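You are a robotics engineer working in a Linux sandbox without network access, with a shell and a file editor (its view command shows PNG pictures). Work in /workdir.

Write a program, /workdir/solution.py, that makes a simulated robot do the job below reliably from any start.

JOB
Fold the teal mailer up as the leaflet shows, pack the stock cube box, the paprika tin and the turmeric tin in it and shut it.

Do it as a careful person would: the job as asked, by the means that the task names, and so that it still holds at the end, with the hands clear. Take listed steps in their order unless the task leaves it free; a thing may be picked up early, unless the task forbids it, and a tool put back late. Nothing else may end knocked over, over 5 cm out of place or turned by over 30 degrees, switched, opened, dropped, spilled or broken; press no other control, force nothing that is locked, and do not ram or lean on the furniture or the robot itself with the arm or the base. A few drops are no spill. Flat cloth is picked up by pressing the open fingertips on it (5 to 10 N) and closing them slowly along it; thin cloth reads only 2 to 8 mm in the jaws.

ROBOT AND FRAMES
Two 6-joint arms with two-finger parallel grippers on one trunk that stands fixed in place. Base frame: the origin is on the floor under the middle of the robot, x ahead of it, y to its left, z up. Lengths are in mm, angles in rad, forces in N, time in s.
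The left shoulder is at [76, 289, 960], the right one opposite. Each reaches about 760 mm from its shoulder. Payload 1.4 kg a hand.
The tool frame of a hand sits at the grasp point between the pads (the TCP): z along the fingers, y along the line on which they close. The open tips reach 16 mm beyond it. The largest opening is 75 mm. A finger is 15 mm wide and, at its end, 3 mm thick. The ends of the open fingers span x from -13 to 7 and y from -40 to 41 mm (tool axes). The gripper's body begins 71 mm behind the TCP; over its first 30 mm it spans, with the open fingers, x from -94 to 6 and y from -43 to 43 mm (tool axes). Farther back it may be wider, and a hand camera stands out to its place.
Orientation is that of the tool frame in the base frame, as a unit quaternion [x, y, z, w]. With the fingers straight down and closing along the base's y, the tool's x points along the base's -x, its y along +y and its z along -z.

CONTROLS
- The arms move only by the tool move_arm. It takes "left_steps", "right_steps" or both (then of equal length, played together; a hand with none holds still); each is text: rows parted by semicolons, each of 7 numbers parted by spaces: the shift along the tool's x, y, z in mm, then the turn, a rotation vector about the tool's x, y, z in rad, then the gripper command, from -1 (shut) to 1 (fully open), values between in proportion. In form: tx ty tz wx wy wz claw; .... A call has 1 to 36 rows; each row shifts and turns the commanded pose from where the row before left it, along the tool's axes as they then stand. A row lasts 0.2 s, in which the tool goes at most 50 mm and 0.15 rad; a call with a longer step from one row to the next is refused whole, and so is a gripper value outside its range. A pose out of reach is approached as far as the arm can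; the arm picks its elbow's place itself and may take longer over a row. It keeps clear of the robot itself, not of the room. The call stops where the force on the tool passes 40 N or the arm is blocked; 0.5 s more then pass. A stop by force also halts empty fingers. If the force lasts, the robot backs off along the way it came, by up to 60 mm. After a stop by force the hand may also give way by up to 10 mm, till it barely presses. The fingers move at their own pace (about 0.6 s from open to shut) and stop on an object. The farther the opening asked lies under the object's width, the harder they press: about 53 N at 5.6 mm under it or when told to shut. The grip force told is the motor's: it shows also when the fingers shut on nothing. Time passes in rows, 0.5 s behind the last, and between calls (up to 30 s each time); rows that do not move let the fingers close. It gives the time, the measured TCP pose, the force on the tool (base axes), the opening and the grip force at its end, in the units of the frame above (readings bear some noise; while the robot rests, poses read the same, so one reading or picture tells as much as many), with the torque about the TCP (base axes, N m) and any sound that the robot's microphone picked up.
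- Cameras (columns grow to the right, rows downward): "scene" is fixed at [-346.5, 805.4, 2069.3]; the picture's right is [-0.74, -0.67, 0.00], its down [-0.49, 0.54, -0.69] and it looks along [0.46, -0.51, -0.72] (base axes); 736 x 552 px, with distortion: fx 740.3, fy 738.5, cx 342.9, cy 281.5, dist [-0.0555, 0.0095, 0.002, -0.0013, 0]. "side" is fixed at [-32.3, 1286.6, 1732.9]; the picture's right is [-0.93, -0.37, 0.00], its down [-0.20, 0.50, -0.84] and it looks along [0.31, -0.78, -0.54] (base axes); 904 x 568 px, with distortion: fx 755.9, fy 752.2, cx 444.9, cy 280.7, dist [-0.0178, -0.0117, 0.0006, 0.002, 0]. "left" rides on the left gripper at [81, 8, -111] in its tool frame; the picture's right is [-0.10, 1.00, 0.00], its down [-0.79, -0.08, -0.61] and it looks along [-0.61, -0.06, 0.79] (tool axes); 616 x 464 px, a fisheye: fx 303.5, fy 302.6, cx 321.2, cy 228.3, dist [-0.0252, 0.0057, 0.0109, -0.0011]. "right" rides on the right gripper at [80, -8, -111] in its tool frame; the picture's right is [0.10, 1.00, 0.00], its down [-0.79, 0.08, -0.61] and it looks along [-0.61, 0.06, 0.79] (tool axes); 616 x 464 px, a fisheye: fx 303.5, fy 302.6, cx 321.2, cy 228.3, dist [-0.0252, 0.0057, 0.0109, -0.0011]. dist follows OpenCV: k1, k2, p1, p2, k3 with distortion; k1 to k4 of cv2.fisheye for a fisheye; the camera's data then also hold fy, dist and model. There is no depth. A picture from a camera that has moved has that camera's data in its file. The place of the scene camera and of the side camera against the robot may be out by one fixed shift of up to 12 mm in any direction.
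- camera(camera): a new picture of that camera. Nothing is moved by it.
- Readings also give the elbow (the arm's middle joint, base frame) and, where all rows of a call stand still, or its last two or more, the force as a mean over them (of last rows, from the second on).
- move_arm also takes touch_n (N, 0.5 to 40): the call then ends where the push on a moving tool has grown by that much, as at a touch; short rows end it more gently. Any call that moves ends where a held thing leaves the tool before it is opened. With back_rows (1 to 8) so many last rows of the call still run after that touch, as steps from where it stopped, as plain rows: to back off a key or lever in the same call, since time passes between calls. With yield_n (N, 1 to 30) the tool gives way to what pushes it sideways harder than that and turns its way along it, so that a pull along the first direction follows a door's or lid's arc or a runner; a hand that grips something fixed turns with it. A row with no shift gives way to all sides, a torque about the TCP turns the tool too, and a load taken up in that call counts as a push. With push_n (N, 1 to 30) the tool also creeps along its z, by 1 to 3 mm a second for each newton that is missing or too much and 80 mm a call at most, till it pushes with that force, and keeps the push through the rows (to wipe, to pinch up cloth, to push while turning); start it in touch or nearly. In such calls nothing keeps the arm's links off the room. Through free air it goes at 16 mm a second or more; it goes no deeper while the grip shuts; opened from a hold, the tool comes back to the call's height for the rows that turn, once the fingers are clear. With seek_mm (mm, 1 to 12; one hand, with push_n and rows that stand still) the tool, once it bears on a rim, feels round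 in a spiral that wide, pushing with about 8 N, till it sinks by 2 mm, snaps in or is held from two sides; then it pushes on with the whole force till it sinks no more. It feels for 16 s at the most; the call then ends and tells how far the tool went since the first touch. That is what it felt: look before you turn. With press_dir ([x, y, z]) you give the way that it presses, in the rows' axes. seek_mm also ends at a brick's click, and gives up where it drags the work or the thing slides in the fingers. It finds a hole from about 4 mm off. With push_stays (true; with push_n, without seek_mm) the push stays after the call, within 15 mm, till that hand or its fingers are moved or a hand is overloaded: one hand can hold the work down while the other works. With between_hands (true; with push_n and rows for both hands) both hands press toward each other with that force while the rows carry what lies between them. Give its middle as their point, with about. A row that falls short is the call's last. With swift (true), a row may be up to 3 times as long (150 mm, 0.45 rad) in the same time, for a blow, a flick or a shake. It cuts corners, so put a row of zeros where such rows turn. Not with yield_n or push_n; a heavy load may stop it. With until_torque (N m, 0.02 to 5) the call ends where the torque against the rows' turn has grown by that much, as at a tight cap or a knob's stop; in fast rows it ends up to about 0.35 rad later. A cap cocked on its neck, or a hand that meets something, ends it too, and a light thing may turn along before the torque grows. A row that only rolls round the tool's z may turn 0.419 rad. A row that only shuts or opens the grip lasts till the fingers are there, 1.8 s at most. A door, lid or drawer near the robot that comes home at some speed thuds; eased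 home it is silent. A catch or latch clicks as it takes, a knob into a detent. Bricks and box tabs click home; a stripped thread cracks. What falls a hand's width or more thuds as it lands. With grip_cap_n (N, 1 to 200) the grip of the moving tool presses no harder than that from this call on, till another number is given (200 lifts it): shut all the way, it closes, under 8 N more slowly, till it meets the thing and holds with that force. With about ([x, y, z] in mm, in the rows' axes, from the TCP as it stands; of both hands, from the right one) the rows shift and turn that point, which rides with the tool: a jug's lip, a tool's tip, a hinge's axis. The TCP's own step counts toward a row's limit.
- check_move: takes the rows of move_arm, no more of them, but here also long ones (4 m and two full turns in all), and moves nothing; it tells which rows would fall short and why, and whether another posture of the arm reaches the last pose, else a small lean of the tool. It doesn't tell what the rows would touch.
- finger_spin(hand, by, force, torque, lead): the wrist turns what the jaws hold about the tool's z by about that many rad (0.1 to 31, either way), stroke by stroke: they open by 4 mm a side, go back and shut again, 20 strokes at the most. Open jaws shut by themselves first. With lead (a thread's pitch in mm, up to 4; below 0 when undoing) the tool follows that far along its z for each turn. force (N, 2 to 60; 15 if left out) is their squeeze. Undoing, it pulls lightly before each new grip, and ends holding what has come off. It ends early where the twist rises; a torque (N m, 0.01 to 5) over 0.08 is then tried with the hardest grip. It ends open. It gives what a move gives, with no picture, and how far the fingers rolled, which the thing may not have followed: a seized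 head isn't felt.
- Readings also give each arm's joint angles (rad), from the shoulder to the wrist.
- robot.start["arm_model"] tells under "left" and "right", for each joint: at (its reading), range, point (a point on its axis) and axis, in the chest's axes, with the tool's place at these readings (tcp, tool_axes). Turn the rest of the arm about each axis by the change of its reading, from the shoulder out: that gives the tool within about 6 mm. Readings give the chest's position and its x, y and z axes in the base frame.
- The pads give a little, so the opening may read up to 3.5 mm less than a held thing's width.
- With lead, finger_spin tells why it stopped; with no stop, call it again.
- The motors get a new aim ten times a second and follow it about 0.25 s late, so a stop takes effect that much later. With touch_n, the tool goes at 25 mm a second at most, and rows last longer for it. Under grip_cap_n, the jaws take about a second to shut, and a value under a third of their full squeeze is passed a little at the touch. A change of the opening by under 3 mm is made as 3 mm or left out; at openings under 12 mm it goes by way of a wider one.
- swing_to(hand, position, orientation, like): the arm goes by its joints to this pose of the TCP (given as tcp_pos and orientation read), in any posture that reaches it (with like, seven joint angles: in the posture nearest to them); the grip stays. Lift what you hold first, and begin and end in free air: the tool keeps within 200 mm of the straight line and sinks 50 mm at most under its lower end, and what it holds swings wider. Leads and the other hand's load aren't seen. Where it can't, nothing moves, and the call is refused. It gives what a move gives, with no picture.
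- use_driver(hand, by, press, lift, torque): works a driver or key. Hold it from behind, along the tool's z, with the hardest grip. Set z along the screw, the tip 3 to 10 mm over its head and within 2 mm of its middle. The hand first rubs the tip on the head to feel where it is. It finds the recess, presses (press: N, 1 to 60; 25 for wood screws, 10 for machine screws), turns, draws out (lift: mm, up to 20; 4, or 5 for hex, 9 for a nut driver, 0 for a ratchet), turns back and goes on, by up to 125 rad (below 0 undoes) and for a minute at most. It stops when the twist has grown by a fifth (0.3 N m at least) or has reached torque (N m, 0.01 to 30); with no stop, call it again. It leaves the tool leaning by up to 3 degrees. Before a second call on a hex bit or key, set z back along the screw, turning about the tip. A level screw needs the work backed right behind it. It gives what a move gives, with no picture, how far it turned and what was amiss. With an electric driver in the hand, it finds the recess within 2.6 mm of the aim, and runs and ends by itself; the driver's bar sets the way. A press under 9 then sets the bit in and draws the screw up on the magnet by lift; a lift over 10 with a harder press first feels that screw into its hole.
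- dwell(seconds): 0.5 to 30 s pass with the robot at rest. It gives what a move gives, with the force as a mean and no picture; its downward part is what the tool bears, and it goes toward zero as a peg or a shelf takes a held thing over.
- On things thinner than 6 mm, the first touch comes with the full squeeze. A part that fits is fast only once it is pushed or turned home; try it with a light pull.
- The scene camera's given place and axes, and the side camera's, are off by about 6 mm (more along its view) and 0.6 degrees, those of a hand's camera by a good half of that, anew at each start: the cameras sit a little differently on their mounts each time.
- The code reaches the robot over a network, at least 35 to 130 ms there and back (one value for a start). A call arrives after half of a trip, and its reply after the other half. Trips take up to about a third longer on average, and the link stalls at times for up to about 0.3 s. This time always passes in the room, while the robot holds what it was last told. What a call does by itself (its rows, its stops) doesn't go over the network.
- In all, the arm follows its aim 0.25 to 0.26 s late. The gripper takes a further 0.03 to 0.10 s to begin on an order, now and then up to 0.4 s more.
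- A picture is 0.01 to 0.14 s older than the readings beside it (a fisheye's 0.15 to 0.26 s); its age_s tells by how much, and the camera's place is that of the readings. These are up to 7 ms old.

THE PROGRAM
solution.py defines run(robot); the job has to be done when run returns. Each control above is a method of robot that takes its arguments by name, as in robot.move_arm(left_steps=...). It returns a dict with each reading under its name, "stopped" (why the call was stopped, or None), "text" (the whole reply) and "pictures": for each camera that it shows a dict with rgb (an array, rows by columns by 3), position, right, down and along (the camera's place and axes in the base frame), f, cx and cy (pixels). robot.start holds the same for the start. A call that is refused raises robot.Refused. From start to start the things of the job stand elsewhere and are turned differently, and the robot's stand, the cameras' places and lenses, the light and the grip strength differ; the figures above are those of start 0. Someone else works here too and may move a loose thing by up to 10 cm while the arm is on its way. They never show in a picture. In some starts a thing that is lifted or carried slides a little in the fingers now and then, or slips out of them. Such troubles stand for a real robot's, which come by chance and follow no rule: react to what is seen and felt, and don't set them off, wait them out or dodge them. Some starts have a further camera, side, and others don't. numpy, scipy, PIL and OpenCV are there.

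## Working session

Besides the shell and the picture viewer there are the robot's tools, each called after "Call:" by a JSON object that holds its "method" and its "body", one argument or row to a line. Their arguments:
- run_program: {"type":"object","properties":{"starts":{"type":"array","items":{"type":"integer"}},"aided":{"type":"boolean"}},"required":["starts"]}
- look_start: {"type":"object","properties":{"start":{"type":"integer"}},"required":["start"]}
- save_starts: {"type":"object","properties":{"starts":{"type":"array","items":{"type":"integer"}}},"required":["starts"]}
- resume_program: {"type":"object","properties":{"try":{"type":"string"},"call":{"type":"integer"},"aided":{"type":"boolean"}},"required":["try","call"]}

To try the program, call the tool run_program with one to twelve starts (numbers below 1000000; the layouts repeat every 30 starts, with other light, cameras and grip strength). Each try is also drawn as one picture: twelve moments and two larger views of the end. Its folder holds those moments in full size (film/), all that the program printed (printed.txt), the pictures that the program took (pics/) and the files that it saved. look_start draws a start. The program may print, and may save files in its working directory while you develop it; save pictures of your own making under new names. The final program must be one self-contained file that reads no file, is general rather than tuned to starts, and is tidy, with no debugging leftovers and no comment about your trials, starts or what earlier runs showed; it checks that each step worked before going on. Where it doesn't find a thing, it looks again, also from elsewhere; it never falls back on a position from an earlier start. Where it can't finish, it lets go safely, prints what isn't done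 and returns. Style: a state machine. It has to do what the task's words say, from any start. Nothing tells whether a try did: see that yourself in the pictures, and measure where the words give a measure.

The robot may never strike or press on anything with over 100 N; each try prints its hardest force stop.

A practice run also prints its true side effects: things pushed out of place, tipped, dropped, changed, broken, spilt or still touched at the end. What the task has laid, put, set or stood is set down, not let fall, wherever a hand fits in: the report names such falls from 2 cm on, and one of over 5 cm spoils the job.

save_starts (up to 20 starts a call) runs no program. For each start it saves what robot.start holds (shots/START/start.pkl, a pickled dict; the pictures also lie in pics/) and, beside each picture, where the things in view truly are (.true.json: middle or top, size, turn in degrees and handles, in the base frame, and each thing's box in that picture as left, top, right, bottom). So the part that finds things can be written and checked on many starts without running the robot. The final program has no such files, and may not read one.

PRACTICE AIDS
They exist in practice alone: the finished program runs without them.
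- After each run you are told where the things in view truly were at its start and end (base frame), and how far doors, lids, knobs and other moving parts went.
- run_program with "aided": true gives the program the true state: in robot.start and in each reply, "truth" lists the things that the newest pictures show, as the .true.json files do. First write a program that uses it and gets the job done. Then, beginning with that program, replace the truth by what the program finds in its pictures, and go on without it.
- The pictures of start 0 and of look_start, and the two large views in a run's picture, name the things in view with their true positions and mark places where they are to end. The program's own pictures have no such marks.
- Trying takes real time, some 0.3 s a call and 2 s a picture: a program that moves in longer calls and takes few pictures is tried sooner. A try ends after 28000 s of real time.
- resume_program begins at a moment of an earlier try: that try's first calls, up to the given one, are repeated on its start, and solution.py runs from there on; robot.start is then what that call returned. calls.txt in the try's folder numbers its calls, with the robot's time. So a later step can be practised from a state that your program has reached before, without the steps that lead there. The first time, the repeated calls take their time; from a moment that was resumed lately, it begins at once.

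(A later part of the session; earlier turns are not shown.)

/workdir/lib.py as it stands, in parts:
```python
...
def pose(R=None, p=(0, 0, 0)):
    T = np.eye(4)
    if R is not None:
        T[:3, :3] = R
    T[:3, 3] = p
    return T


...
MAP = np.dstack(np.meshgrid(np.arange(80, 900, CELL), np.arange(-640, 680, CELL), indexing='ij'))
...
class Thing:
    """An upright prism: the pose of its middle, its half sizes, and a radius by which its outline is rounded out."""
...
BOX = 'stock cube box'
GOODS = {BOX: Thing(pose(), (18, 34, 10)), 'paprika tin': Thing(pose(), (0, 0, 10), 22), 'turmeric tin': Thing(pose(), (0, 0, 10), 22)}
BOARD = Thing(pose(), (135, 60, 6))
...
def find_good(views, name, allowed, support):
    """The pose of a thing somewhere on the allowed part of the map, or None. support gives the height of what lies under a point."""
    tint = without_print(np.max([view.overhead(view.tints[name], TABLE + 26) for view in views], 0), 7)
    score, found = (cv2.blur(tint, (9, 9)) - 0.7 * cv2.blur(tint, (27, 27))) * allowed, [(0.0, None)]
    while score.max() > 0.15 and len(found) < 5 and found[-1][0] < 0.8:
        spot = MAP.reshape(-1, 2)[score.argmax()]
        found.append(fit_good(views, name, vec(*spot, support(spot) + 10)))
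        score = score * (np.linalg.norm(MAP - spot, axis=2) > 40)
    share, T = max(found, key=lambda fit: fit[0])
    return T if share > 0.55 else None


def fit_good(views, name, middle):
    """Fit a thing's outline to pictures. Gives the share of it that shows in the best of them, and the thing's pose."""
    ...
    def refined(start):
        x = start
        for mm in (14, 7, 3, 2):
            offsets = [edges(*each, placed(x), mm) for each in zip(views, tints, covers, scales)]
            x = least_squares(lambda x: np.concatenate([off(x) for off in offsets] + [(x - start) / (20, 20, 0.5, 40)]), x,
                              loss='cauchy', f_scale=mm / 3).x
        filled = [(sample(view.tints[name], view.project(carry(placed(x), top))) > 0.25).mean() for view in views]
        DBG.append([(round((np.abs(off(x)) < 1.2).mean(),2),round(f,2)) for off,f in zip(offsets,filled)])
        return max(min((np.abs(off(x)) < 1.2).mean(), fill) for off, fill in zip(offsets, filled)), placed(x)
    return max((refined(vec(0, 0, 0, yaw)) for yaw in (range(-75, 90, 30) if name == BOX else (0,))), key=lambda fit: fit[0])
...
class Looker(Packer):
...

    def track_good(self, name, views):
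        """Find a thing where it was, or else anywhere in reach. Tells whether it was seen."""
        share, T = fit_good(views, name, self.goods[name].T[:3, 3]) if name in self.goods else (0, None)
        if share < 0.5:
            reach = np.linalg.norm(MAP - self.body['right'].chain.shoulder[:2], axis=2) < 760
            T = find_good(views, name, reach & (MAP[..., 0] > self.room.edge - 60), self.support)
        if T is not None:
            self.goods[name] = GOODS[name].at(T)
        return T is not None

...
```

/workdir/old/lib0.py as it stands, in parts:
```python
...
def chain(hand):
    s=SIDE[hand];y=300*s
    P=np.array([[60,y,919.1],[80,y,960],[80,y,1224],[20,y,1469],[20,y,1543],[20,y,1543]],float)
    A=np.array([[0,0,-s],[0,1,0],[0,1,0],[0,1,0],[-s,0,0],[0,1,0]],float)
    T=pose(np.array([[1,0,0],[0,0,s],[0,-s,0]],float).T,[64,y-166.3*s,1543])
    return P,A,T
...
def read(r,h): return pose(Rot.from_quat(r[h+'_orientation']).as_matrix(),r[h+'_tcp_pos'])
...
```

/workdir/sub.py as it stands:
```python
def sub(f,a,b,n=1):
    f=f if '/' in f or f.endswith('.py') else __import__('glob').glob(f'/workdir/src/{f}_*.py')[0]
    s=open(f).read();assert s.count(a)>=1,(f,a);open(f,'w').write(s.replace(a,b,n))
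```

```bash
cd /workdir; cat > /tmp/p1.py <<'EOF'
exec(open('/workdir/sub.py').read())
sub('i','''        DBG.append([(round((np.abs(off(x)) < 1.2).mean(),2),round(f,2)) for off,f in zip(offsets,filled)])
''','')
sub('i',"GOODS = {BOX: Thing(pose(), (18, 34, 10)), 'paprika tin': Thing(pose(), (0, 0, 10), 22), 'turmeric tin': Thing(pose(), (0, 0, 10), 22)}","GOODS = {BOX: Thing(pose(), (18, 34, 10)), 'turmeric tin': Thing(pose(), (0, 0, 10), 22), 'paprika tin': Thing(pose(), (0, 0, 10), 22)}")
sub('i',"return T if share > 0.55 else None","return T if share > 0.62 else None")
sub('l','''    def track_good(self, name, views):
        """Find a thing where it was, or else anywhere in reach. Tells whether it was seen."""
        share, T = fit_good(views, name, self.goods[name].T[:3, 3]) if name in self.goods else (0, None)
        if share < 0.5:
            reach = np.linalg.norm(MAP - self.body['right'].chain.shoulder[:2], axis=2) < 760
            T = find_good(views, name, reach & (MAP[..., 0] > self.room.edge - 60), self.support)
''','''    def whereabouts(self, name):
        """Where on the map a thing can be: near its way to the mailer, or, if it was never seen, in reach and near the other goods."""
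        allowed = (np.linalg.norm(MAP - self.body['right'].chain.shoulder[:2], axis=2) < 760) & (MAP[..., 0] > self.room.edge - 60)
        ends = [self.goods[name].T[:2, 3], self.mailer.place[:2]] if name in self.goods else [thing.T[:2, 3] for thing in self.goods.values()]
        if len(ends) == 2:
            allowed &= np.min([np.linalg.norm(MAP - spot, axis=2) for spot in np.linspace(*ends, 12)], 0) < 160
        return allowed

    def track_good(self, name, views):
        """Find a thing where it was, or else where it can be. Tells whether it was seen."""
        share, T = fit_good(views, name, self.goods[name].T[:3, 3]) if name in self.goods else (0, None)
        if share < 0.5:
            T = find_good(views, name, self.whereabouts(name), self.support)
''')
EOF
python3 /tmp/p1.py; awk '$1>=719 && $1<=752' runs/102_start129/calls.txt | cut -c1-210; cat runs/102_start129/printed.txt | tail -12 | cut -c1-400
```

```text
719 1364.0 s move_arm
720 1368.6 s move_arm
721 1368.6 s camera
722 1369.7 s move_arm
723 1372.9 s move_arm
724 1378.5 s move_arm
725 1379.3 s swing_to
726 1380.1 s swing_to
727 1380.1 s camera
728 1380.2 s camera
729 1380.3 s camera
730 1380.4 s camera
731 1390.2 s move_arm
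732 1394.7 s move_arm
733 1394.8 s camera
734 1397.8 s move_arm
735 1398.7 s move_arm
736 1401.9 s move_arm
737 1403.7 s move_arm
738 1404.7 s move_arm
739 1406.7 s move_arm
740 1411.5 s move_arm
741 1412.2 s swing_to
742 1413.1 s swing_to
743 1413.2 s camera
744 1413.2 s camera
745 1413.3 s camera
746 1413.4 s camera
747 1420.8 s move_arm
748 1425.2 s move_arm
749 1425.2 s camera
750 1426.5 s move_arm
751 1426.5 s camera
752 1428.6 s move_arm
Not done: pack the paprika tin, and all that follows it. Last trouble: the paprika tin is nowhere to be seen.
{'fold the right wing': 2, 'pack the paprika tin': 3, 'pack the turmeric tin': 3} shifts 4 mishaps 8 end at pack the paprika tin (417.8,-19.7,-1.3) F=88 B=90 lid=1 flap=66 eLF=85 eRF=87 eLB=85 eRB=82 oL=90 oR=89 tL=79 tR=79 iL=101 iR=101 wL=102 wR=90
```

```bash
cd /workdir; cat src/c_arm.py src/g_hands.py
```

```text
# ---------------------------------------------------------------- arms

ERROR_SIZE = np.r_[np.radians([1.0, 1.5, 1.5, 3, 3, 5]), [4, 4, 4], np.radians([0.5, 0.5, 0.5]),
                   np.radians([0.01, 0.1, 0.2, 0.4, 0.4, 0.1]), np.radians([0.08] * 6)]


class Trouble(Exception):
    """A step did not work out."""


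class Arm:
    """One arm with its calibration. Poses are true poses; joint angles are the motors' readings."""

    def __init__(self, hand, reading):
        self.hand = hand
        self.chain = Chain(SIDE[hand])
        self.errors = np.zeros(len(ERROR_SIZE))
        self.mount = MOUNTS[hand]
        self.note(reading)
        self.rebase(self.read)
        self.claw = float(np.clip(self.width / 37.5 - 1, -1, 1))

    def note(self, reading):
        self.read = pose(Rotation.from_quat(reading[self.hand + '_orientation']).as_matrix(),
                         reading[self.hand + '_tcp_pos'])
        self.q = np.delete(reading[self.hand + '_joint angles'], 2)
        self.width = reading[self.hand + '_gripper_width']
        self.force = vec(*reading[self.hand + '_ft_force'])

    def rebase(self, sent):
        """Go on from where the arm stands; sent is the command that the robot now has for it."""
        self.sent, self.aim = sent, self.q.copy()
        self.lead, self.push, self.torque = np.zeros(6), np.zeros(4), np.zeros(6)

    def strain(self):
        """On which side of its play each joint lies, from -1 to 1."""
        return np.clip((self.chain.solve(self.sent) - self.q - self.torque / STIFFNESS) / (0.5 * FRICTION), -1, 1)

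    def stand(self, errors):
        return pose(p=self.chain.shoulder) @ nudge(errors[6:12]) @ pose(p=-self.chain.shoulder)

    def true_pose(self, q, strain, errors=None, load=None):
        e = self.errors if errors is None else errors
        load = self.chain.load(q) if load is None else load
        return self.stand(e) @ self.chain.forward(q + e[:6] + e[12:18] * load + e[18:] * strain)[0]

    def joints_for(self, T, sag=True):
        e = self.errors
        q = self.chain.solve(inverse(self.stand(e)) @ T) - e[:6]
        return q - e[12:18] * self.chain.load(q) if sag else q

    @property
    def now(self):
        return self.true_pose(self.q - FLEX * self.torque, self.strain())

    @property
    def meant(self):
        return self.true_pose(self.aim, np.zeros(6))

    def order(self, q, push):
        """The pose to command so that the joints come to q while the fingertips push with a force."""
        self.lead = np.clip(self.lead + (q - self.aim) / np.radians(0.12), -1, 1)
        self.aim, self.push = q, push
        self.torque = self.chain.torques(q, push)
        return self.chain.reachable(q + (FRICTION - self.errors[18:]) * self.lead + self.torque * (1 / STIFFNESS + FLEX))


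class Step:
    """A waypoint: a tool pose, the force that the fingertips exert there, and the opening in mm."""

    def __init__(self, T, push=(0, 0, 0), width=None, offset=0.0, speed=None):
        self.T, self.push, self.width, self.speed = T, vec(*push, offset), width, speed

    def changed(self, shift=0.0, force=0.0):
        return Step(pose(self.T[:3, :3], self.T[:3, 3] + shift), self.push[:3] + force, self.width, self.push[3], self.speed)

    def towards(self, other, t):
        push = self.push + t * (other.push - self.push)
        return Step(blend(self.T, other.T, t), push[:3], self.width + t * (other.width - self.width), push[3], other.speed)

    def tip(self, T=None):
        return carry(self.T if T is None else T, TIP + (0, self.push[3], 0))


class Body:
    """Both arms, moved along paths of true poses."""

    def __init__(self, robot):
        self.robot = robot
        self.reading = robot.start
        self.arms = {hand: Arm(hand, robot.start) for hand in SIDE}
        self.sounds, self.clicks = [], 0

    def __getitem__(self, hand):
        return self.arms[hand]

    def hear(self, reading):
        self.reading = reading
        for arm in self.arms.values():
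            arm.note(reading)
        heard = [line for line in reading['text'].split('\n') if 'heard' in line]
        self.sounds += heard
        self.clicks += ' '.join(heard).count('click')

    def dwell(self, seconds):
        self.hear(self.robot.dwell(seconds=seconds))

    def align(self):
        """Rows are steps from a command that stops leave uncertain. A swing in free air sets it to a known pose again."""
        for hand, arm in self.arms.items():
            with suppress(self.robot.Refused):
                self.hear(self.robot.swing_to(hand=hand, position=arm.sent[:3, 3].tolist(), like=np.insert(arm.q, 2, 0).tolist(),
                                              orientation=Rotation.from_matrix(arm.sent[:3, :3]).as_quat().tolist()))

    def play(self, rows, **options):
        """Play rows of (joints, push, claw) for one hand or both. Something slipping from the fingers does not end them."""
        orders = [{hand: (arm.order(*rows[hand][i][:2]), rows[hand][i][2]) if hand in rows else (arm.sent, arm.claw)
                   for hand, arm in self.arms.items()} for i in range(len(next(iter(rows.values()))))]
        slips = 0
        while orders:
            text, left_after, sent = {hand: [] for hand in SIDE}, [], []
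            while len(left_after) < 36 and (not left_after or left_after[-1]):
                rest = left_after[-1] if left_after else orders
                gaps = [apart(self[hand].sent, T) for hand, (T, _) in rest[0].items()]
                parts = int(max(max(mm / 48, rad / 0.145) for mm, rad in gaps)) + 1
                for hand, (T, claw) in rest[0].items():
                    arm, T = self[hand], blend(self[hand].sent, T, 1 / parts)
                    D = inverse(arm.sent) @ T
                    text[hand].append(' '.join(f'{v:.5f}' for v in (*D[:3, 3], *rotvec(D[:3, :3]), claw)))
                    arm.sent, arm.claw = T, claw
                left_after.append(rest[parts == 1:])
                sent.append({hand: arm.sent for hand, arm in self.arms.items()})
            self.hear(self.robot.move_arm(**{hand + '_steps': ';'.join(text[hand]) for hand in SIDE}, **options))
            short = [line for line in self.reading['text'].split('\n') if 'out of reach' in line]
            stop = short[0] if short else self.reading['stopped']
            slipped = re.search(r'row (\d+).*left the tool', stop or '')
            if slipped and slips < 5:
                slips, orders = slips + 1, ([orders] + left_after)[int(slipped[1]) - 1]
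                for arm in self.arms.values():
                    arm.sent = arm.read
            elif stop:
                for hand, arm in self.arms.items():
                    if f'({hand} hand): the arm was blocked' in stop and arm.torque.any():
                        arm.chain.most_give = max(68.0, arm.chain.most_give - 8)
                    kept = short and (hand not in stop or arm.torque.any())
                    arm.rebase(sent[int(re.search(r'row (\d+)', stop)[1]) - 1][hand] if kept else arm.read)
                raise Trouble(stop)
            else:
                orders = left_after[-1]

    def move(self, paths, speed=90, spin=0.6, by_joints=False, **options):
        """Take hands through lists of waypoints, in step with each other."""
        paths = {hand: [s if isinstance(s, Step) else Step(s) for s in (p if isinstance(p, list) else [p])]
                 for hand, p in paths.items()}
        rows = {hand: [] for hand in paths}
        last = {hand: (self[hand].meant, self[hand].aim, self[hand].push, self[hand].claw) for hand in paths}
        for i in range(max(map(len, paths.values()))):
            goals = {hand: path[min(i, len(path) - 1)] for hand, path in paths.items()}
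            count = 1
            for hand, goal in goals.items():
                mm, rad = apart(last[hand][0], goal.T)
                newton = np.linalg.norm((goal.push - last[hand][2])[:3])
                pace = goal.speed or speed
                count = max(count, int(np.ceil(max((mm + newton) / pace, rad / spin, newton / 15) / 0.2)) + 3 * by_joints)
            for hand, goal in goals.items():
                T, q, push, claw = last[hand]
                end = self[hand].joints_for(goal.T)
                shut = claw if goal.width is None else float(np.clip(goal.width / 37.5 - 1, -1, 1))
                for t in np.arange(1, count + 1) / count:
                    joints = q + (end - q) * t * t * (3 - 2 * t) if by_joints else self[hand].joints_for(blend(T, goal.T, t))
                    if leeway(joints) < min(-0.12, leeway(q) - 0.02):
                        raise Trouble(f'the {hand} hand cannot reach {np.round(goal.T[:3, 3])}')
                    rows[hand].append((joints, push + (goal.push - push) * t, claw + (shut - claw) * t))
                last[hand] = (goal.T, end, goal.push, shut)
        self.play(rows, **options)

    def look(self, camera):
        view = View(self.robot.camera(camera=camera)['pictures'][camera])
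        view.name = camera
        if camera in SIDE:
            arm = self[camera]
            view.q, view.strain, view.width = arm.q.copy(), arm.strain(), arm.width
            view.pose = arm.now @ arm.mount
        return view


# ---------------------------------------------------------------- working with the hands

UP = vec(0, 0, 1)
LEVEL = vec(1, 1, 0)
HOLDING = 14.0
GRIP = 25.0
HOME, HOME_SPREAD = vec(420, 60, 0), vec(50, 120, 18)
EASY, UNEASY, WORTH_MOVING, TIGHTEST = 5.0, 7.0, 3.5, -7.0


class Misplaced(Exception):
    """The mailer lies badly for a step. The argument is a better place."""


class Cramped(Trouble):
    """No plan for a step keeps clear of everything."""


class Moved(Trouble):
    """Something is no longer where it was seen."""


def unease(place):
    return np.sum(strangeness((place - HOME) / HOME_SPREAD) ** 2)


def attitude(mailer, heading, back, left):
    """A hand that points down, is turned by a heading and then leans to the mailer's back and left."""
    return mailer.frame[:3, :3] @ turn(np.radians([-left, back, 0])) @ rz(heading) @ DOWN


def touching(R, point, towards, width=0.0, finger=0):
    """The pose in which the shut tips, or the tip of one finger (+1 or -1), bear on a point from a direction."""
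    corners = FINGERTIP + (0, width / 2, 0)
    corners = (corners * (1, finger, 1) if finger else np.vstack([corners, corners * (1, -1, 1)])) @ R.T
    middle = corners.mean(0)
    return pose(R, point - middle - towards * ((corners - middle) @ towards).max())


def beneath(T, mailer, name):
    """The pose of a shut hand, lowered away from a panel till the panel's edge just lies on the fingers."""
    points = carry(mailer.fold(name), COVERS[name] - (0, 0, 1.5))
    for _ in range(12):
        gap = gap_to_points(T, 0.0, points, 0.0)
        if gap > -0.3:
            break
        T = shifted(T, 1.1 * gap * mailer.inward(name))
    return T


def edgewise(lean, facing):
    """A hand that points along a panel's -u, turned in the panel's plane, with a finger on either face."""
    return rz(lean) @ np.array([[0, 0, -1], [-facing, 0, 0], [0, facing, 0]])


def astride(mailer, name, r, along, lean, tilt, facing, gap, push=(0, 0, 0)):
    """The step that has one fingertip on a folding panel, r from its crease, and the other a gap behind its parent."""
    parent, hinge, _ = PANELS[name]
    F, point = mailer.fold(parent) @ hinge, carry(mailer.fold(name) @ hinge, (r, along, -1.5))
    R = F[:3, :3] @ ry(lean) @ edgewise(0, facing) @ ry(-tilt)
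    width = np.clip(((point - F[:3, 3]) @ F[:3, 2] + 1.5 + gap) / cosd(lean), 0, 75)
    return Step(touching(R, point, mailer.inward(name), width, facing), push, width, facing * width / 2)


def lowest(T, width):
    """The height of the lowest corner of the fingertips."""
    corners = FINGERTIP + (0, width / 2, 0)
    return carry(T, np.vstack([corners, corners * (1, -1, 1)]))[:, 2].min()


def shifted(T, by):
    return pose(p=by) @ T


def about(T, axis, degrees):
    """The turn about an axis through the origin of a pose."""
    return pose(turn(np.radians(degrees) * axis), T[:3, 3]) @ pose(p=-T[:3, 3])


def drawn_back(T, mm):
    return T @ pose(p=(0, 0, -mm))


def holder(hand, heading, back, out, spread=(35, 15, 15)):
    """Free values for the attitude of a hand that holds something down."""
    s = SIDE[hand]
    return dict(zip(('hold heading', 'hold back', 'hold left'), zip((s * heading, back, s * out), spread)))


def holding(m, p, u, v, w=3.0):
    """Steps that bring the shut tips down on a spot: above it, just over it, and pressing."""
    T = touching(attitude(m, p['hold heading'], p['hold back'], p['hold left']), m.spot('floor', u, v, w), -UP)
    return [Step(shifted(drawn_back(T, 50), 8 * UP), width=0.0), Step(shifted(T, 4 * UP), width=0.0, speed=70),
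            Step(T, -HOLDING * UP, width=0.0, speed=25)]


def on_floor(m, p, v):
    return holding(m, p, np.clip(p['hold u'], -42, 42), np.clip(v, -76, 76))


def by_flap(hand, facing, p, mailers):
    """Steps of a hand that takes the flap: clear of it, holding it in each pose of the mailer, and clear again."""
    grip = pose(edgewise(SIDE[hand] * p['grip lean'], facing), (261, SIDE[hand] * np.clip(p['grip v'], -64, 64), 1.5))
    poses = [m.fold('flap') @ grip for m in mailers]
    return [Step(T, width=width) for T, width in zip([drawn_back(poses[0], 55), *poses, drawn_back(poses[-1], 55)],
                                                     [56.0, 56.0] + [0.0] * (len(poses) - 2) + [56.0, 56.0])]


BOW = {'bow x': (0, 30), 'bow y': (0, 30)}


def stops_to(m, goal, p, count, lift=0.0):
    """The mailer on its way to a goal, which may bow round what is in between."""
    return [m.moved(m.place + t * (goal - m.place) + 4 * t * (1 - t) * vec(p['bow x'], p['bow y'], 0), lift) for t in np.linspace(0, 1, count)]


class Script:
    """The path of a working hand by phases, each a list of (mailer, step), and the steps of the hand that holds.
    A snag names the first and last bearing steps at which something may catch, and the shift that gets it past."""

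    def __init__(self, hand, hold, inward, bearing, outward, finish=(), brace=0.4, snag=None):
        self.hand, self.hold, self.finish, self.brace, self.snag = hand, hold, finish, brace, snag
        self.inward, self.bearing, self.outward = inward, bearing, outward

    def __iter__(self):
        path = [*self.inward, *self.bearing, *self.finish, *self.outward]
        for k, (m, step) in enumerate(path):
            yield m, {self.hand: step, **({OTHER[self.hand]: self.hold[2 * (0 < k < len(path) - 1)]} if self.hold else {})}


class Hands:
    """Planned moves of the two hands round the mailer."""

    def __init__(self, body):
        self.body, self.room, self.mailer = body, Room(body), None
        self.go, self.may_move = body.move, True

    def travel(self, hand, goal, width):
        vias = self.room.route(hand, goal, width, self.mailer)
        self.go({hand: [Step(T, width=width) for T in vias + vias[-1:]]}, speed=170, spin=0.6, by_joints=True, grip_cap_n=GRIP)

    def rest(self, hand):
        s = SIDE[hand]
        place = vec(290, s * max(s * self.mailer.place[1] + 270, 230), 950)
        self.travel(hand, pose(rz(-45 * s) @ ry(-5) @ DOWN, place), 0.0)

    def in_way(self, hand, steps):
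        """How near the other arm stands to where these steps take a hand."""
        return gap_between(self.room.ordered(hand, steps), self.room.standing(OTHER[hand])[1]).min()

    def arrive(self, goals):
        """Take hands to their steps, first the one whose place is free."""
        order = sorted(goals, key=lambda hand: -min(self.in_way(hand, [goals[hand]]), 40))
        if self.in_way(order[0], [goals[order[0]]]) < 14:
            self.rest(OTHER[order[0]])
        for hand in order:
            try:
                self.travel(hand, goals[hand].T, goals[hand].width)
            except Blocked:
                self.rest(OTHER[hand])
                self.travel(hand, goals[hand].T, goals[hand].width)
                if hand != order[0]:
                    self.travel(order[0], goals[order[0]].T, goals[order[0]].width)

    def make_room(self, hand, steps):
        if self.in_way(hand, steps) < 60:
            self.rest(OTHER[hand])

    def clearance(self, hand):
        """How far a hand is from the mailer and the table, up to 25 mm."""
        arm = self.body[hand]
        return gap_to_points(arm.now, arm.width, np.vstack([self.mailer.cloud, arm.now[:3, 3] * LEVEL + TABLE * UP]), 0.0)

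    def attempt(self, hand, paths, **options):
        """Take a hand along the first of some paths that the robot lets it go."""
        for path in paths:
            with suppress(Trouble):
                return self.go({hand: path}, **options)

    def part(self):
        """Take the arms away from each other: a free hand steps aside, one at the card tips about its fingertips."""
        for hand in sorted(SIDE, key=self.clearance, reverse=True):
            arm, s, wrist = self.body[hand], SIDE[hand], (-44, 0, -166)
            if self.clearance(hand) > 22:
                self.attempt(hand, [shifted(arm.now, by) for by in ((0, 38 * s, 10), (0, 20 * s, 35), (-30, 25 * s, 0), (30, 25 * s, 0))], speed=240)
            else:
                axis = unit(np.cross(-arm.now[:3, 2], carry(arm.now, wrist) - carry(self.body[OTHER[hand]].now, wrist)))
                tipped = about(arm.now @ pose(p=TIP), axis, 7) @ arm.now
                self.attempt(hand, [Step(tipped, width=min(75.0, arm.width + 8) * (arm.width > 1.2))], spin=0.7)

    def back_off(self, crowded):
        """Let go of whatever card the fingers hold, and draw both hands back along their fingers."""
        order = sorted(SIDE, key=lambda hand: self.body[hand].width < 1.2)
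        for arm in self.body.arms.values():
            arm.rebase(arm.sent)
        with suppress(Trouble):
            self.go({hand: [shifted(arm.meant, 4 * UP)] * 2 for hand, arm in self.body.arms.items()})
        if crowded or gap_between(*(self.room.standing(hand)[0] for hand in SIDE)) < 12:
            self.part()
        for hand in order:
            T, width = self.body[hand].now, min(75.0, self.body[hand].width + 20) * (self.body[hand].width > 1.2)
            if self.clearance(hand) < 22:
                self.attempt(hand, [[Step(T, width=width)] * 3 + [Step(shifted(drawn_back(T, out), up * UP))]
                                    for out, up in ((70, 15), (45, 5), (0, 45), (20, 0))], speed=60)

    def plan(self, ways, movable=True, mailer=None):
        """The best of several ways, each a builder of moments with its free values. It may call for a better place."""
        m, placing = mailer or self.mailer, dict(zip(('x', 'y', 'yaw'), zip(HOME, HOME_SPREAD)))

        def solved(way, first, tries=1):
            build, free = way

            def made(p):
                return build(m.moved([p[key] for key in placing]) if 'x' in p else m, p)
            cost, margin, p = self.room.best(made, {**free, **placing} if 'x' in first else free, first, tries, 12 * (movable and 'x' not in first))
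            return cost, margin, p, made(p), way

        def search(firsts):
            found = []
            for first, way in product(firsts, ways):
                found.append(solved(way, first))
                if found[-1][0] < EASY:
                    return found[-1]
            return min((solved(way, p, 3) for _, _, p, _, way in sorted(found, key=itemgetter(0))[:2]), key=itemgetter(0))
        cost, margin, p, moments, _ = search([{}])
        self.moments = list(moments)
        self.note(f'plan {cost:.1f} m{margin:.1f} ' + ' '.join(f'{v:.0f}' for v in p.values()))
        cost += unease(m.place)
        if movable and self.may_move and cost > UNEASY:
            there = search([dict(zip(placing, self.roomy_place(m, yaw))) for yaw in (0, -22, 22)])
            self.note(f'plan there {there[0]:.1f} m{there[1]:.1f} ' + ' '.join(f'{v:.0f}' for v in there[2].values()))
            if 1.2 * there[0] + WORTH_MOVING < cost:
                raise Misplaced(vec(*(there[2][key] for key in placing)))
        if margin < TIGHTEST:
            raise Cramped('there is no room for the hands')
        return moments

    def roomy_place(self, m, yaw):
        """The handiest place at which the mailer would lie well with some yaw."""
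        places = [vec(x, y, yaw) for x in range(340, 540, 20) for y in range(60, 280, 20)]
        return min(places, key=lambda place: unease(place) + max(0, 10 - self.room.berth(m.moved(place))))

    def confirm(self):
        pass

    def take(self, hand, T):
        self.go({hand: [Step(T), *[Step(T, width=w) for w in (40, 25, 12, 0, 0, 0)]]}, speed=70)
        self.holds_card(hand)

    def holds_card(self, hand):
        self.note(f'took w{self.body[hand].width:.1f}')
        if not 1.0 < self.body[hand].width < 6:
            raise Trouble('the fingers did not shut on the card')

    def release(self, hand, at, above):
        self.go({hand: [Step(at), Step(at), *[Step(at, width=w) for w in (15, 40, 56, 56)], Step(above, speed=90)]}, speed=30, spin=0.2)

    def carry_to(self, goal):
        """Take the mailer by its flap to another place."""
        m = self.mailer

        def way(hand, facing, lean):
            def build(m, p):
                m = m.bent({}, ('flap',))
                stops = [m, *stops_to(m, goal, p, 5, 8), m.moved(goal)]
                return [(stop, {hand: step}) for stop, step in zip(stops[:1] + stops + stops[-1:], by_flap(hand, facing, p, stops))]
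            return build, {'grip lean': (lean, 25), 'grip v': (0.55 * lean, 20), **BOW}
        hands = sorted(SIDE, key=lambda hand: -SIDE[hand] * (m.place[1] + goal[1]))
        moments = self.plan_move([way(hand, facing * SIDE[hand], lean) for lean, facing, hand in product((25, 75), (1, -1), hands)])
        hand, steps = next(iter(moments[0][1])), [step for _, steps in moments for step in steps.values()]
        self.make_room(hand, steps)
        self.arrive({hand: steps[0]})
        self.confirm()
        self.take(hand, steps[1].T)
        self.go({hand: steps[2:-2]}, speed=60, spin=0.25)
        self.note('carried')
        self.mailer = Mailer(moments[-1][0].place, m.angles)
        self.release(hand, steps[-2].T, steps[-1].T)

    def plan_move(self, ways):
        """A move of the mailer on which it nowhere lies much worse than it does now."""
        moments = self.plan(ways, False)
        margins = self.room.margins(moments)
        if margins[:, :-1].min() < -3 or margins[:, -1].min() < min(0, margins[0, -1]) - 7:
            raise Cramped('the mailer cannot be moved there')
        return moments

    def fold(self, script, finish, grip=GRIP):
        """One hand holds the mailer; the other goes in, bears on the card, dwells and comes out."""
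        hand, other, down = script.hand, OTHER[script.hand], script.hold
        inward, bearing, outward = script.inward, script.bearing, script.outward
        self.arrive({other: down[0], hand: inward[0][1]})
        self.confirm()
        self.go({other: down[1:]})
        table = self.enter(hand, [step for _, step in inward[1:]], grip)
        slid, reached = self.bear(hand, [step.changed(table) for _, step in inward[-1:] + bearing], down[2], script.brace, script.snag)
        down = [step.changed(slid) for step in down]
        if reached < len(bearing) - 1.5:
            outward = [(m, Step(step.T, width=step.width)) for m, step in (inward[:1] + bearing)[int(reached)::-1]]
        elif callable(finish):
            slid = finish(hand, down[2]) - bearing[-1][1].tip()
        else:
            self.body.dwell(finish)
        self.note('held')
        self.go({hand: [step.changed(slid) for _, step in outward], other: down[2]}, speed=70)
        self.go({other: down[1::-1]})
        self.mailer = Mailer(outward[-1][0].place + slid * LEVEL, outward[-1][0].angles)

    def fold_alone(self, script, seconds):
        """One hand goes in, bears on the card, dwells and comes out; the mailer's own footing takes the load."""
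        hand = script.hand
        self.make_room(hand, [steps[hand] for _, steps in script])
        self.arrive({hand: script.inward[0][1]})
        self.confirm()
        self.go({hand: [step for _, step in script.inward[1:]]}, speed=60)
        self.bear(hand, [step for _, step in script.inward[-1:] + script.bearing])
        self.body.dwell(seconds)
        self.note('held')
        self.go({hand: [step for _, step in script.outward]}, speed=60)
        self.mailer = Mailer(self.mailer.place, script.outward[-1][0].angles)

    def bear(self, hand, steps, hold=None, brace=0.0, snag=None):
        """Follow steps against the card's spring, pushing harder where the hand lags. Gives how far the mailer slid and the hand got."""
        arm, holder, last = self.body[hand], self.body[OTHER[hand]], len(steps) - 1
        pin, slid, extra, done, way, weight = hold and hold.tip(holder.now), np.zeros(3), np.zeros(3), 0.0, np.zeros(3), 0.0
        turns, dodges, caught = last + 6, 2, range(last + 1)[snag[0]:snag[1] + 1] if snag else ()
        while turns:
            turns, aim = turns - 1, min(done + 1, last)
            k = min(int(aim - 1e-6), last - 1)
            stride = steps[k + 1].tip() - steps[k].tip()
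            length = max(np.linalg.norm(stride), 1.0)
            extra, way = turn(np.cross(way, stride / length)) @ extra, stride / length
            step = steps[k].towards(steps[k + 1], aim - k).changed(slid, extra)
            weight = np.clip(weight + 0.6 * (holder.force[2] - HOLDING - 1), -5, 8)
            counter = capped(-brace * step.push[:3] * LEVEL - 0.15 * slid, 9 * brace) + weight * UP
            self.go({hand: step, OTHER[hand]: hold.changed(force=counter)} if hold else {hand: step}, speed=60)
            moved = (hold.tip(holder.now) - pin) * LEVEL if hold else slid
            lag, slid = step.tip() - step.tip(arm.now) + moved - slid, moved
            self.note(f'{aim:.1f} lag{np.round(self.mailer.frame[:3, :3].T @ lag)} P{np.round(self.mailer.frame[:3, :3].T @ step.push[:3])} H{holder.force[2]:.0f} s{np.linalg.norm(slid):.0f}' + (f' w{arm.width:.0f}/{step.width:.0f}' if 0 < step.width < 75 else ''))
            done = aim - np.clip((lag @ way - 4) / length, 0, 0.8)
            extra = capped(0.85 * extra + 0.13 * lag, 7.0)
            if aim == last and lag @ way < 3:
                break
            if caught and dodges and caught[2] < aim <= caught[-1] + 1 and lag[2] < -9.5:
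                back = steps[int(done):caught[0] - 1:-1]
                steps = [step.changed(snag[2] * (k in caught)) for k, step in enumerate(steps)]
                self.go({hand: [step.changed(slid) for step in back + [steps[caught[0]]]], OTHER[hand]: hold}, speed=60)
                self.note('dodged')
                turns, dodges, done, extra = turns + 6, dodges - 1, caught[0], np.zeros(3)
        return slid, done

    def enter(self, hand, steps, grip):
        """Go in. A step that dips under the table's top feels its height; the steps after it skim over that."""
        arm, table, trim = self.body[hand], None, 0.0

        def lowered(step, by):
            self.go({hand: step.changed(-by * UP)}, speed=50, grip_cap_n=grip)
            return lowest(arm.now, step.width) - TABLE
        for step in steps:
            depth = TABLE - lowest(step.T, step.width)
            height = lowered(step, -trim - (table or 0.0))
            if table is not None:
                self.note(f'enter h{height - table:.1f}/{-depth:.1f} table {table:.1f} off{np.round(self.mailer.frame[:3, :3].T @ (step.tip(arm.now) - step.tip()))} F{arm.force[2]:.0f}')
            if depth > 1:
                for more in (4, 8, 12, 16):
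                    table, height = height, lowered(step, more)
                    self.note(f'felt {table:.1f} {height:.1f}')
                    if height > table - 1.5:
                        break
            elif table is not None:
                trim = np.clip(trim - 0.7 * (height - table + depth), -7, 4)
        astray = np.linalg.norm(steps[-1].tip(arm.now) - steps[-1].tip(arm.meant))
        self.note(f'entered {astray:.1f}')
        if astray > 12:
            raise Trouble(f'the {hand} hand has run into the card')
        if steps[0].width > 0 == steps[-1].width:
            self.go({hand: [Step(arm.meant, width=0.0)] * 2})
            self.holds_card(hand)
        return (table or 0.0) * UP

    def note(self, tag):
        pass
```

```bash
cd /workdir; sed -n 95,200p src/a_geom.py; cat src/f_room.py
```

```text
    return np.sin(np.radians(degrees))


def cosd(degrees):
    return np.cos(np.radians(degrees))


# ---------------------------------------------------------------- kinematics

SIDE = {'left': 1, 'right': -1}
OTHER = {'left': 'right', 'right': 'left'}
DOWN = np.diag([-1.0, 1.0, -1.0])
TIP = vec(0, 0, 16)
LIMITS = np.array([[-2.583, 3.019], [-1.536, 2.059], [0.42, 3.054],
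                   [-1.536, 1.536], [0.035, 3.107], [-2.059, 2.059]])
FRICTION = np.radians([0.22, 0.72, 0.42, 0.30, 0.38, 0.32])
STIFFNESS = vec(80, 80, 80, 40, 15, 15)
FLEX = np.radians([0.04, 0.04, 0.04, 0.3, 0.6, 0.6])


class Chain:
    """One arm as built: joint axes with all joints at zero, and both ways of solving it. Poses and joints may come in stacks."""

    def __init__(self, side):
        y = 300.0 * side
        self.side, self.most_give = side, 92.0
        self.shoulder = vec(60, y, 960)
        self.points = np.array([[60, y, 919], [80, y, 960], [80, y, 1224],
                                [20, y, 1469], [20, y, 1543], [20, y, 1543]])
        self.axes = np.array([[0, 0, -side], [0, 1, 0], [0, 1, 0],
                              [0, 1, 0], [-side, 0, 0], [0, 1, 0]], float)
        self.tool = pose(np.array([[1, 0, 0], [0, 0, -side], [0, side, 0]]),
                         [64, y - 166.3 * side, 1543])
        self.twists = np.zeros((6, 4, 4))
        self.twists[:, :3, :3] = np.cross(np.eye(3), self.axes[:, None])
        self.twists[:, :3, 3] = np.cross(self.points, self.axes)

    def links(self, q):
        """How each link has moved from where it is with all joints at zero."""
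        q = np.asarray(q).T[..., None, None]
        twists = self.twists if q.ndim == 3 else self.twists[:, None]
        return np.array(list(accumulate(np.eye(4) + np.sin(q) * twists + (1 - np.cos(q)) * (twists @ twists), np.matmul)))

    def forward(self, q):
        """The tool's pose, and a point on each joint's axis with its direction."""
        moved = self.links(q)
        R = np.moveaxis(moved, 0, -3)[..., :3, :]
        return (moved[5] @ self.tool, (R[..., :3] @ self.points[..., None])[..., 0] + R[..., 3],
                (R[..., :3] @ self.axes[..., None])[..., 0])

    def solve(self, T):
        """Joint angles for a tool pose; beyond reach the elbow comes out past its limit."""
        (x, y, z, _), upper, lower = T[..., :3, :].T, 264.0, 252.24
        wrist = (T[..., :3, 3] - self.shoulder).T - 44 * x - 166.3 * z
        heading = np.arctan2(wrist[1], wrist[0])
        c, s = np.cos(heading), np.sin(heading)
        lean = np.arccos(np.clip(-self.side * (z[1] * c - z[0] * s), -1, 1))
        pitch = np.arctan2(z[0] * c + z[1] * s, z[2]) % (2 * np.pi)
        r, h = np.hypot(wrist[0], wrist[1]) - 20 - 74 * np.sin(pitch), wrist[2] - 74 * np.cos(pitch)
        cosine = (r * r + h * h - upper ** 2 - lower ** 2) / (2 * upper * lower)
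        bend = np.arccos(np.clip(cosine, -1, 1)) + np.minimum(0, 1 - cosine)
        lift = np.arctan2(r, h) - np.arctan2(lower * np.sin(bend), upper + lower * np.cos(bend))
        elbow = bend + np.arctan2(60, 245)
        level = np.array([c * np.cos(pitch), s * np.cos(pitch), -np.sin(pitch)])
        roll = -self.side * np.arctan2(-(y * level).sum(0), (x * level).sum(0))
        return np.array([-self.side * heading, lift, elbow, pitch - lift - elbow, lean, roll]).T

    def reachable(self, q):
        """The tool's pose for joint angles. Where these pass a limit the fingertips stay and the hand turns."""
        T = self.forward(q)[0]
        tip = carry(T, TIP)
        for _ in range(3 * (leeway(q) < 0.01)):
            T = self.forward(np.clip(q, *(LIMITS + (0.01, -0.01)).T))[0]
            q = self.solve(pose(p=tip - carry(T, TIP)) @ T)
        return T

    def load(self, q):
        """Roughly the torque of the arm's own weight on each joint, in N m."""
        T, points, axes = self.forward(q)
        masses = ((1, (points[1] + points[2]) / 2, 1.2), (2, (points[2] + points[3]) / 2, 0.9),
                  (3, points[4], 0.8), (5, carry(T, (-34, 0, -96)), 0.75))
        torque = np.zeros(6)
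        for last, at, kg in masses:
            arm = at - points[:last + 1]
            a = axes[:last + 1]
            torque[:last + 1] += 0.00981 * kg * (a[:, 1] * arm[:, 0] - a[:, 0] * arm[:, 1])
        return torque

    def torques(self, q, push):
        """Joint torques for a force at the fingertips, whose fourth entry tells how far off their middle it acts.
        They are held down to what the soft joints give without the arm counting as blocked."""
        T, points, axes = self.forward(q)
        tip = carry(T, TIP) + T[..., :3, 1] * push[..., 3:]
        levers = np.cross(axes, tip[..., None, :] - points)
        torque = (levers * push[..., None, :3]).sum(-1) / 1000
        give = np.linalg.norm((levers * (torque * (1 / STIFFNESS + FLEX))[..., None]).sum(-2), axis=-1, keepdims=True)
        return torque * self.most_give / np.maximum(give, self.most_give)


def leeway(q):
    """How far the nearest joint is from its limit, in rad."""
    return np.minimum(q - LIMITS[:, 0], LIMITS[:, 1] - q).min(-1)


# ---------------------------------------------------------------- keeping clear

def block(xs, ys, zs):
    return list(product(xs, ys, zs))


def faces(corners):
    return np.unique(ConvexHull(corners).equations.round(4), axis=0)


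FINGERTIP = np.array(block((-5, 6), (0, 3), (16,)), float)
FINGER = np.vstack([FINGERTIP, block((-33, 6), (0, 10), (-21,)), block((-75, 6), (0, 26), (-62,)), block((-75, 6), (0, 26), (-71,))])
WEDGE = 37.0
PALM = np.array(block((-94, -60, -27, 6), (-43, 0, 43), (-56, -101)), float)
CAMERA = np.array(block((74, 102), (-20, 0, 20), (-95, -138)) + block((0,), (-8, 8), (-117, -130)), float)
SOLIDS = [faces(FINGER), faces(PALM), faces(CAMERA)]
FINGER_SKIN = np.vstack([FINGER[k:k + 4] + t * (FINGER[k + 4:k + 8] - FINGER[k:k + 4]) for k in (0, 4) for t in (0.25, 0.5, 0.75, 1)])
FINGER_BALLS = np.array([(4, 1, 18, 5), (5, 10, -21, 5), (-33, 10, -17, 5), (-4, 27, -62, 5),
                         (-62, 17, -47, 6), (-93, 18, -58, 5)], float)
HAND_BALLS = np.array([(x, s * y, z, r) for s in (-1, 1) for x, y, z, r in
                       ((1, 38, -80, 4), (-93, 32, -79, 7), (-40, 42, -89, 6), (-22, 12, -86, 26), (-66, 12, -86, 26))]
                      + [(90, 0, -126, 18), (86, 0, -102, 9), (48, 0, -123, 9), (17, 0, -124, 8),
                         (-45, 0, -122, 32), (-45, 0, -157, 32)], float)
WRIST_BALLS = np.array([(17, 7, 1538, 41), (-46, 1, 1541, 36), (13, 0, 1482, 47)], float)
FOREARM_BALLS = np.array([(15, -6, 1467, 44), (31, -3, 1422, 28), (28, 0, 1390, 30), (28, 0, 1360, 31),
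                          (33, -10, 1310, 34), (38, -30, 1266, 40)], float)
UPPER_BALLS = np.array([(80, 0, 960, 48), (78, 0, 1011, 48), (80, 4, 1075, 48), (86, 4, 1132, 47), (75, 28, 1237, 88)], float)
RADII = np.concatenate([b[:, 3] for b in (UPPER_BALLS, FINGER_BALLS, FINGER_BALLS, HAND_BALLS, WRIST_BALLS, FOREARM_BALLS)])
TRUNK_FRONT, TRUNK_HIGH = 161.0, 867.0
CLEARANCE = vec(2, 16, 14, 16, 18, 18, 14, 8)
EXCUSED, REGAINED = vec(0.5, 0.5, 0.5, 0.1, 0.05, 0.05, 0.5, 0.5), vec(30, 30, 30, 40, 50, 50, 30, 30)


def on_hand(T, width, finger, body):
    """Points of both fingers and of the hand's body, for a stack of poses and openings."""
    local = np.vstack([finger, finger * (1, -1, 1), body])
    side = np.r_[np.ones(len(finger)), -np.ones(len(finger)), np.zeros(len(body))]
    return carry(T, local) + (width[:, None] * side / 2)[..., None] * T[:, None, :3, 1]


def balls(chain, q, width):
    """Centres of the balls that stand for an arm and its hand, for a stack of joint angles and openings."""
    moved = chain.links(q)
    upper, wrist, forearm = (carry(moved[link], (part[:, :3] + (0, 300, 0)) * (1, chain.side, 1))
                             for link, part in ((1, UPPER_BALLS), (3, WRIST_BALLS), (2, FOREARM_BALLS)))
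    return np.concatenate([upper, on_hand(moved[5] @ chain.tool, width, FINGER_BALLS[:, :3], HAND_BALLS[:, :3]), wrist, forearm], 1)


def distances(a, b):
    squares = (a * a).sum(-1)[..., None] + (b * b).sum(-1)[..., None, :] - 2 * a @ b.swapaxes(-1, -2)
    return np.sqrt(np.maximum(squares, 0))


def gap_between(a, b):
    """The distance of two arms. The robot's guard keeps well away from the elbows."""
    radii = np.r_[RADII[:-1], 105]
    return (distances(a, b) - radii[:, None] - radii).min((-1, -2))


def gap_to_points(T, width, points, ease):
    """The hand's distance from points; near the fingertips, which are meant to touch, it counts as more."""
    P = T[:3, :3].T @ (points - T[:3, 3]).T
    P = P[:, (np.abs(P[1]) < 85) & (np.abs(P[0]) < 125) & (P[2] < 40) & (P[2] > -165)]
    if not P.size:
        return 25.0
    Q = np.array([P[0], np.abs(P[1]) - width / 2, P[2]])
    gaps = [(F[:, :3] @ X + F[:, 3:]).max(0) for X, F in zip((Q, P, P), SOLIDS)]
    gaps[0] += np.maximum(0, ease * (1 - np.sqrt(Q[0] ** 2 + Q[1] ** 2 + (Q[2] - TIP[2]) ** 2) / 32))
    return min(g.min() for g in gaps)


def outside(a, b):
    """Signed distance from a square corner, given the distances from its two sides."""
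    return np.hypot(np.maximum(a, 0), np.maximum(b, 0)) + np.minimum(np.maximum(a, b), 0)


def gap_to_trunk(centres):
    """An arm's distance from the trunk, from the mast on it, and from its own upper arm."""
    x, y, z = np.moveaxis(centres, -1, 0)
    trunk = (np.minimum(outside(x - TRUNK_FRONT, z - TRUNK_HIGH) - 4, np.hypot(x + 25, y) - 30) - RADII).min(-1)
    own = distances(centres[..., :5, :], centres[..., 5:33, :]) - RADII[:5, None] - RADII[5:33]
    return np.minimum(trunk, own.min((-1, -2)) - 5)


def gap_to_limits(q):
    """An arm's margin from its joints' limits and from its full stretch, in mm. Passing them counts fourfold."""
    bend = q[..., 2] - 0.24
    gap = np.minimum(120 * leeway(q), 64.5 * bend * np.where(bend > 0, bend, 2) - 3)
    return np.minimum(gap, 4 * gap)


def strangeness(x):
    """The misfit of a value that lies x spreads from the usual."""
    return x * np.sqrt(0.25 + x * x / 4)


class Blocked(Trouble):
    """A hand finds no way to a place."""


class Thing:
    """An upright prism: the pose of its middle, its half sizes, and a radius by which its outline is rounded out."""

    def __init__(self, T, half, radius=0.0):
        self.T, self.half, self.radius = T, vec(*half), radius

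    def at(self, T):
        return Thing(T, self.half, self.radius)

    def gap_in_plan(self, points):
        d = np.abs((points[..., :2] - self.T[:2, 3]) @ self.T[:2, :2]) - self.half[:2]
        return outside(d[..., 0], d[..., 1]) - self.radius

    def gap(self, points):
        return outside(self.gap_in_plan(points), np.abs(points[..., 2] - self.T[2, 3]) - self.half[2])


class Room:
    """What the arms have to keep clear of: the leaflet beyond far, the table from its edge on, and the things on it."""

    def __init__(self, body):
        self.body = body
        self.edge, self.far = 0.0, 900.0
        self.board, self.goods, self.in_hand = None, {}, None

    @property
    def things(self):
        return [thing for name, thing in (('board', self.board), *self.goods.items()) if thing and name != self.in_hand]

    def gaps(self, hand, T, q, width, mailers, ease):
        """For a stack of poses the margins in mm (joint limits, trunk, leaflet, table, mailer, things), and the arm's balls."""
        centres = balls(self.body[hand].chain, q, width)
        card = [min(gap_to_points(T[k], width[k], m.cloud, ease) - 1.5, (distances(centres[k, -11:], m.tall) - RADII[-11:, None]).min(initial=25))
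                for k, m in enumerate(mailers)]
        skin = on_hand(T, width, np.vstack([FINGERTIP, FINGER_SKIN]), np.vstack([PALM, CAMERA]))
        things = np.min([thing.gap(skin).min(1) for thing in self.things] + [np.full(len(T), 25.0)], 0)
        leaflet = (self.far + 0.4 * (centres[..., 2] - TABLE) - centres[..., 0] - RADII).min(1) + 5
        table = on_hand(T, width, FINGER[4:], np.vstack([PALM, CAMERA]))[..., 2].min(1) - TABLE - 3
        return np.c_[gap_to_limits(q), gap_to_trunk(centres), leaflet, table, card, things], centres

    def ordered(self, hand, steps):
        """The arm's balls at the poses that are commanded for steps, which is what the robot's own guard goes by."""
        arm = self.body[hand]
        q = arm.joints_for(np.array([step.T for step in steps]), False)
        q = q + arm.chain.torques(q, np.array([step.push for step in steps])) * (1 / STIFFNESS + FLEX)
        return balls(arm.chain, q, np.array([step.width for step in steps]))

    def standing(self, hand):
        """The balls of an arm at rest: where it is, and where it is commanded to be."""
        arm = self.body[hand]
        return balls(arm.chain, np.array([arm.aim, arm.chain.solve(arm.sent)]), np.full(2, arm.width))

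    def berth(self, mailer):
        """How well the mailer lies: on the table, and clear of the leaflet and of the board."""
        if mailer.berth is None:
            points = mailer.bent({}).cloud[::2]
            low = points[points[:, 2] < TABLE + 45]
            mailer.berth = min(mailer.place[0] - self.edge - 32, self.far + 8 - points[:, 0].max(),
                               mailer.place[1] - self.board.T[1, 3] - 60, self.board.gap_in_plan(low).min() - 8)
        return mailer.berth

    def margins(self, moments):
        """A row of margins for each moment, which is a mailer and the steps that one hand or both are at."""
        out, both, arms = np.full((len(moments), 16), 25.0), [len(steps) == 2 for _, steps in moments], []
        for column, hand in zip((0, 7), SIDE):
            rows = [k for k, (_, steps) in enumerate(moments) if hand in steps]
            if rows:
                steps = [moments[k][1][hand] for k in rows]
                T, width = np.array([step.T for step in steps]), np.array([step.width for step in steps])
                gaps, centres = self.gaps(hand, T, self.body[hand].joints_for(T, False), width, [moments[k][0] for k in rows], 20.0)
                orders, tips = self.ordered(hand, steps), carry(T, TIP)
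                gaps[:, 1] = np.minimum(gaps[:, 1], gap_to_trunk(orders))
                pressing = np.array([step.push[2] < -max(4, np.hypot(*step.push[:2])) for step in steps])
                out[rows, column:column + 7] = np.c_[gaps, np.where(pressing, tips[:, 0] - self.edge - 4, 25)]
                arms.append(np.array([centres, orders])[:, np.take(both, rows)])
        if any(both):
            out[both, 14] = gap_between(*arms).min(0) - 8
        out[:, 15] = [self.berth(mailer) for mailer, _ in moments]
        return out

    def best(self, build, free, first=None, tries=4, slack=0.0, enough=5.0):
        """Choose free values, given as (usual, spread), so that the moments built from them keep clear.
        The mailer's berth is allowed some slack. Gives a cost, the hands' least margin and the values."""
        (usual, spread), rng = np.array(list(free.values()), float).T, np.random.default_rng(0)

        def tried(x):
            margins = self.margins(list(build(dict(zip(free, usual + spread * x)))))
            margins[:, -1] += slack
            tight = np.maximum(0, 14 - margins.ravel()) / 7
            misfit = np.r_[strangeness(x), tight * (0.25 + 0.5 * tight) * (4 / (3 + len(margins))) ** 0.5]
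            return misfit @ misfit, margins[:, :-1].min(), x, misfit

        def descend(x):
            now, damping, stalls = tried(x), 0.3, 0
            while now[0] > 0.3 and stalls < 2:
                before, _, x, misfit = now
                steps = rng.choice((-0.08, 0.08), len(x))
                slopes = np.array([tried(x + dx)[3] - misfit for dx in np.diag(steps)]) / steps[:, None]
                for _ in range(4):
                    trial = tried(x - capped(np.linalg.solve(slopes @ slopes.T + damping * np.eye(len(x)), slopes @ misfit), 1.5))
                    if trial[0] < before:
                        now, damping = trial, damping / 2.5
                        break
                    damping = min(5 * damping, 100)
                stalls += now[0] > 0.96 * before
            return now
        found = descend(([(first or {}).get(key, value[0]) for key, value in free.items()] - usual) / spread)
        for _ in range(tries - 1):
            if found[0] > enough:
                found = min(found, descend(0.6 * found[2] + 0.7 * rng.normal(size=len(free))), key=lambda end: end[0])
        return found[0], found[1], dict(zip(free, usual + spread * found[2]))

    def route(self, hand, goal, width, mailer, load=0.0):
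        """Poses by which a hand, with a load of some radius, gets to a goal by its joints: trees grow from both ends till they meet."""
        arm, other, rng = self.body[hand], self.standing(OTHER[hand]), np.random.default_rng(0)
        ends = np.array([arm.aim, arm.joints_for(goal)])
        sag = [end - arm.joints_for(arm.true_pose(end, np.zeros(6)), False) for end in ends]

        def placed(q):
            return arm.true_pose(q, np.zeros(6))

        def margins(q):
            T, found = arm.stand(arm.errors) @ arm.chain.forward(q + arm.errors[:6] - np.mean(sag, 0))[0], []
            for opening in {round(width / 4) * 4, round(arm.width / 4) * 4}:
                gaps, centres = self.gaps(hand, T, q, np.full(len(q), opening), [mailer] * len(q), 0.0)
                if load:
                    gaps[:, 4] = np.minimum(gaps[:, 4], distances(T[:, :3, 3], mailer.cloud).min(1) - load)
                    gaps[:, 5] = np.min([gaps[:, 5]] + [thing.gap(T[:, :3, 3]) - load for thing in self.things], 0)
                found.append(np.c_[gaps, gap_between(centres[:, None], other) - 6])
            return np.min(found, 0)
        at_ends, wanted = margins(ends) - 2, CLEARANCE

        def reach(a, b):
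            count = 1 + int(np.abs(b - a).max() / 0.05)
            for first in range(0, count, 12):
                q = a + (b - a) * np.arange(first + 1, min(first + 12, count) + 1)[:, None] / count
                eased = [least + REGAINED * np.maximum(0, np.abs(q - end).max(1)[:, None] - EXCUSED) for end, least in zip(ends, at_ends)]
                blocked = (margins(q) < np.minimum(wanted, np.minimum(*eased))).any(1)
                if blocked.any():
                    return (first + blocked.argmax()) / count
            return 1.0
        trees, path = ([[ends[0]]], [[ends[1]]]), list(ends) if reach(*ends) == 1 else None
        for attempt in range(0 if path else 900):
            k, wanted = attempt % 2, CLEARANCE * 0.6 ** (attempt // 200)
            branch = trees[k][int(len(trees[k]) * rng.random() ** 0.6)]
            T = placed(branch[-1])
            R = between(T[:3, :3], placed(ends[1 - k])[:3, :3], rng.uniform(-0.5, 0.6))
            q = arm.joints_for(pose(R, T[:3, 3] + rng.normal(size=3) * 70 + (0, 40 * SIDE[hand], 40)))
            if len(branch) == 1 and attempt % 6 < 4:
                q = arm.joints_for(pose(T[:3, :3], T[:3, 3] + rng.normal(size=3) * 15 + rng.random(2) @ [-90 * T[:3, 2], (0, 0, 90)]))
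            q = branch[-1] + reach(branch[-1], q) * (q - branch[-1])
            if np.abs(q - branch[-1]).max() > 0.08:
                trees[k].append(branch + [q])
                near = min(trees[1 - k], key=lambda way: np.linalg.norm(way[-1] - q))
                if reach(q, near[-1]) == 1:
                    path = (branch + [q] + near[::-1])[::1 - 2 * k]
                    break
        if path is None:
            raise Blocked(f'no clear way for the {hand} hand')
        vias, i = [], 0
        while i < len(path) - 1:
            i = next(n for n in range(len(path) - 1, i, -1) if n == i + 1 or reach(path[i], path[n]) == 1)
            vias.append(placed(path[i]))
        return vias[:-1] + [goal]
```

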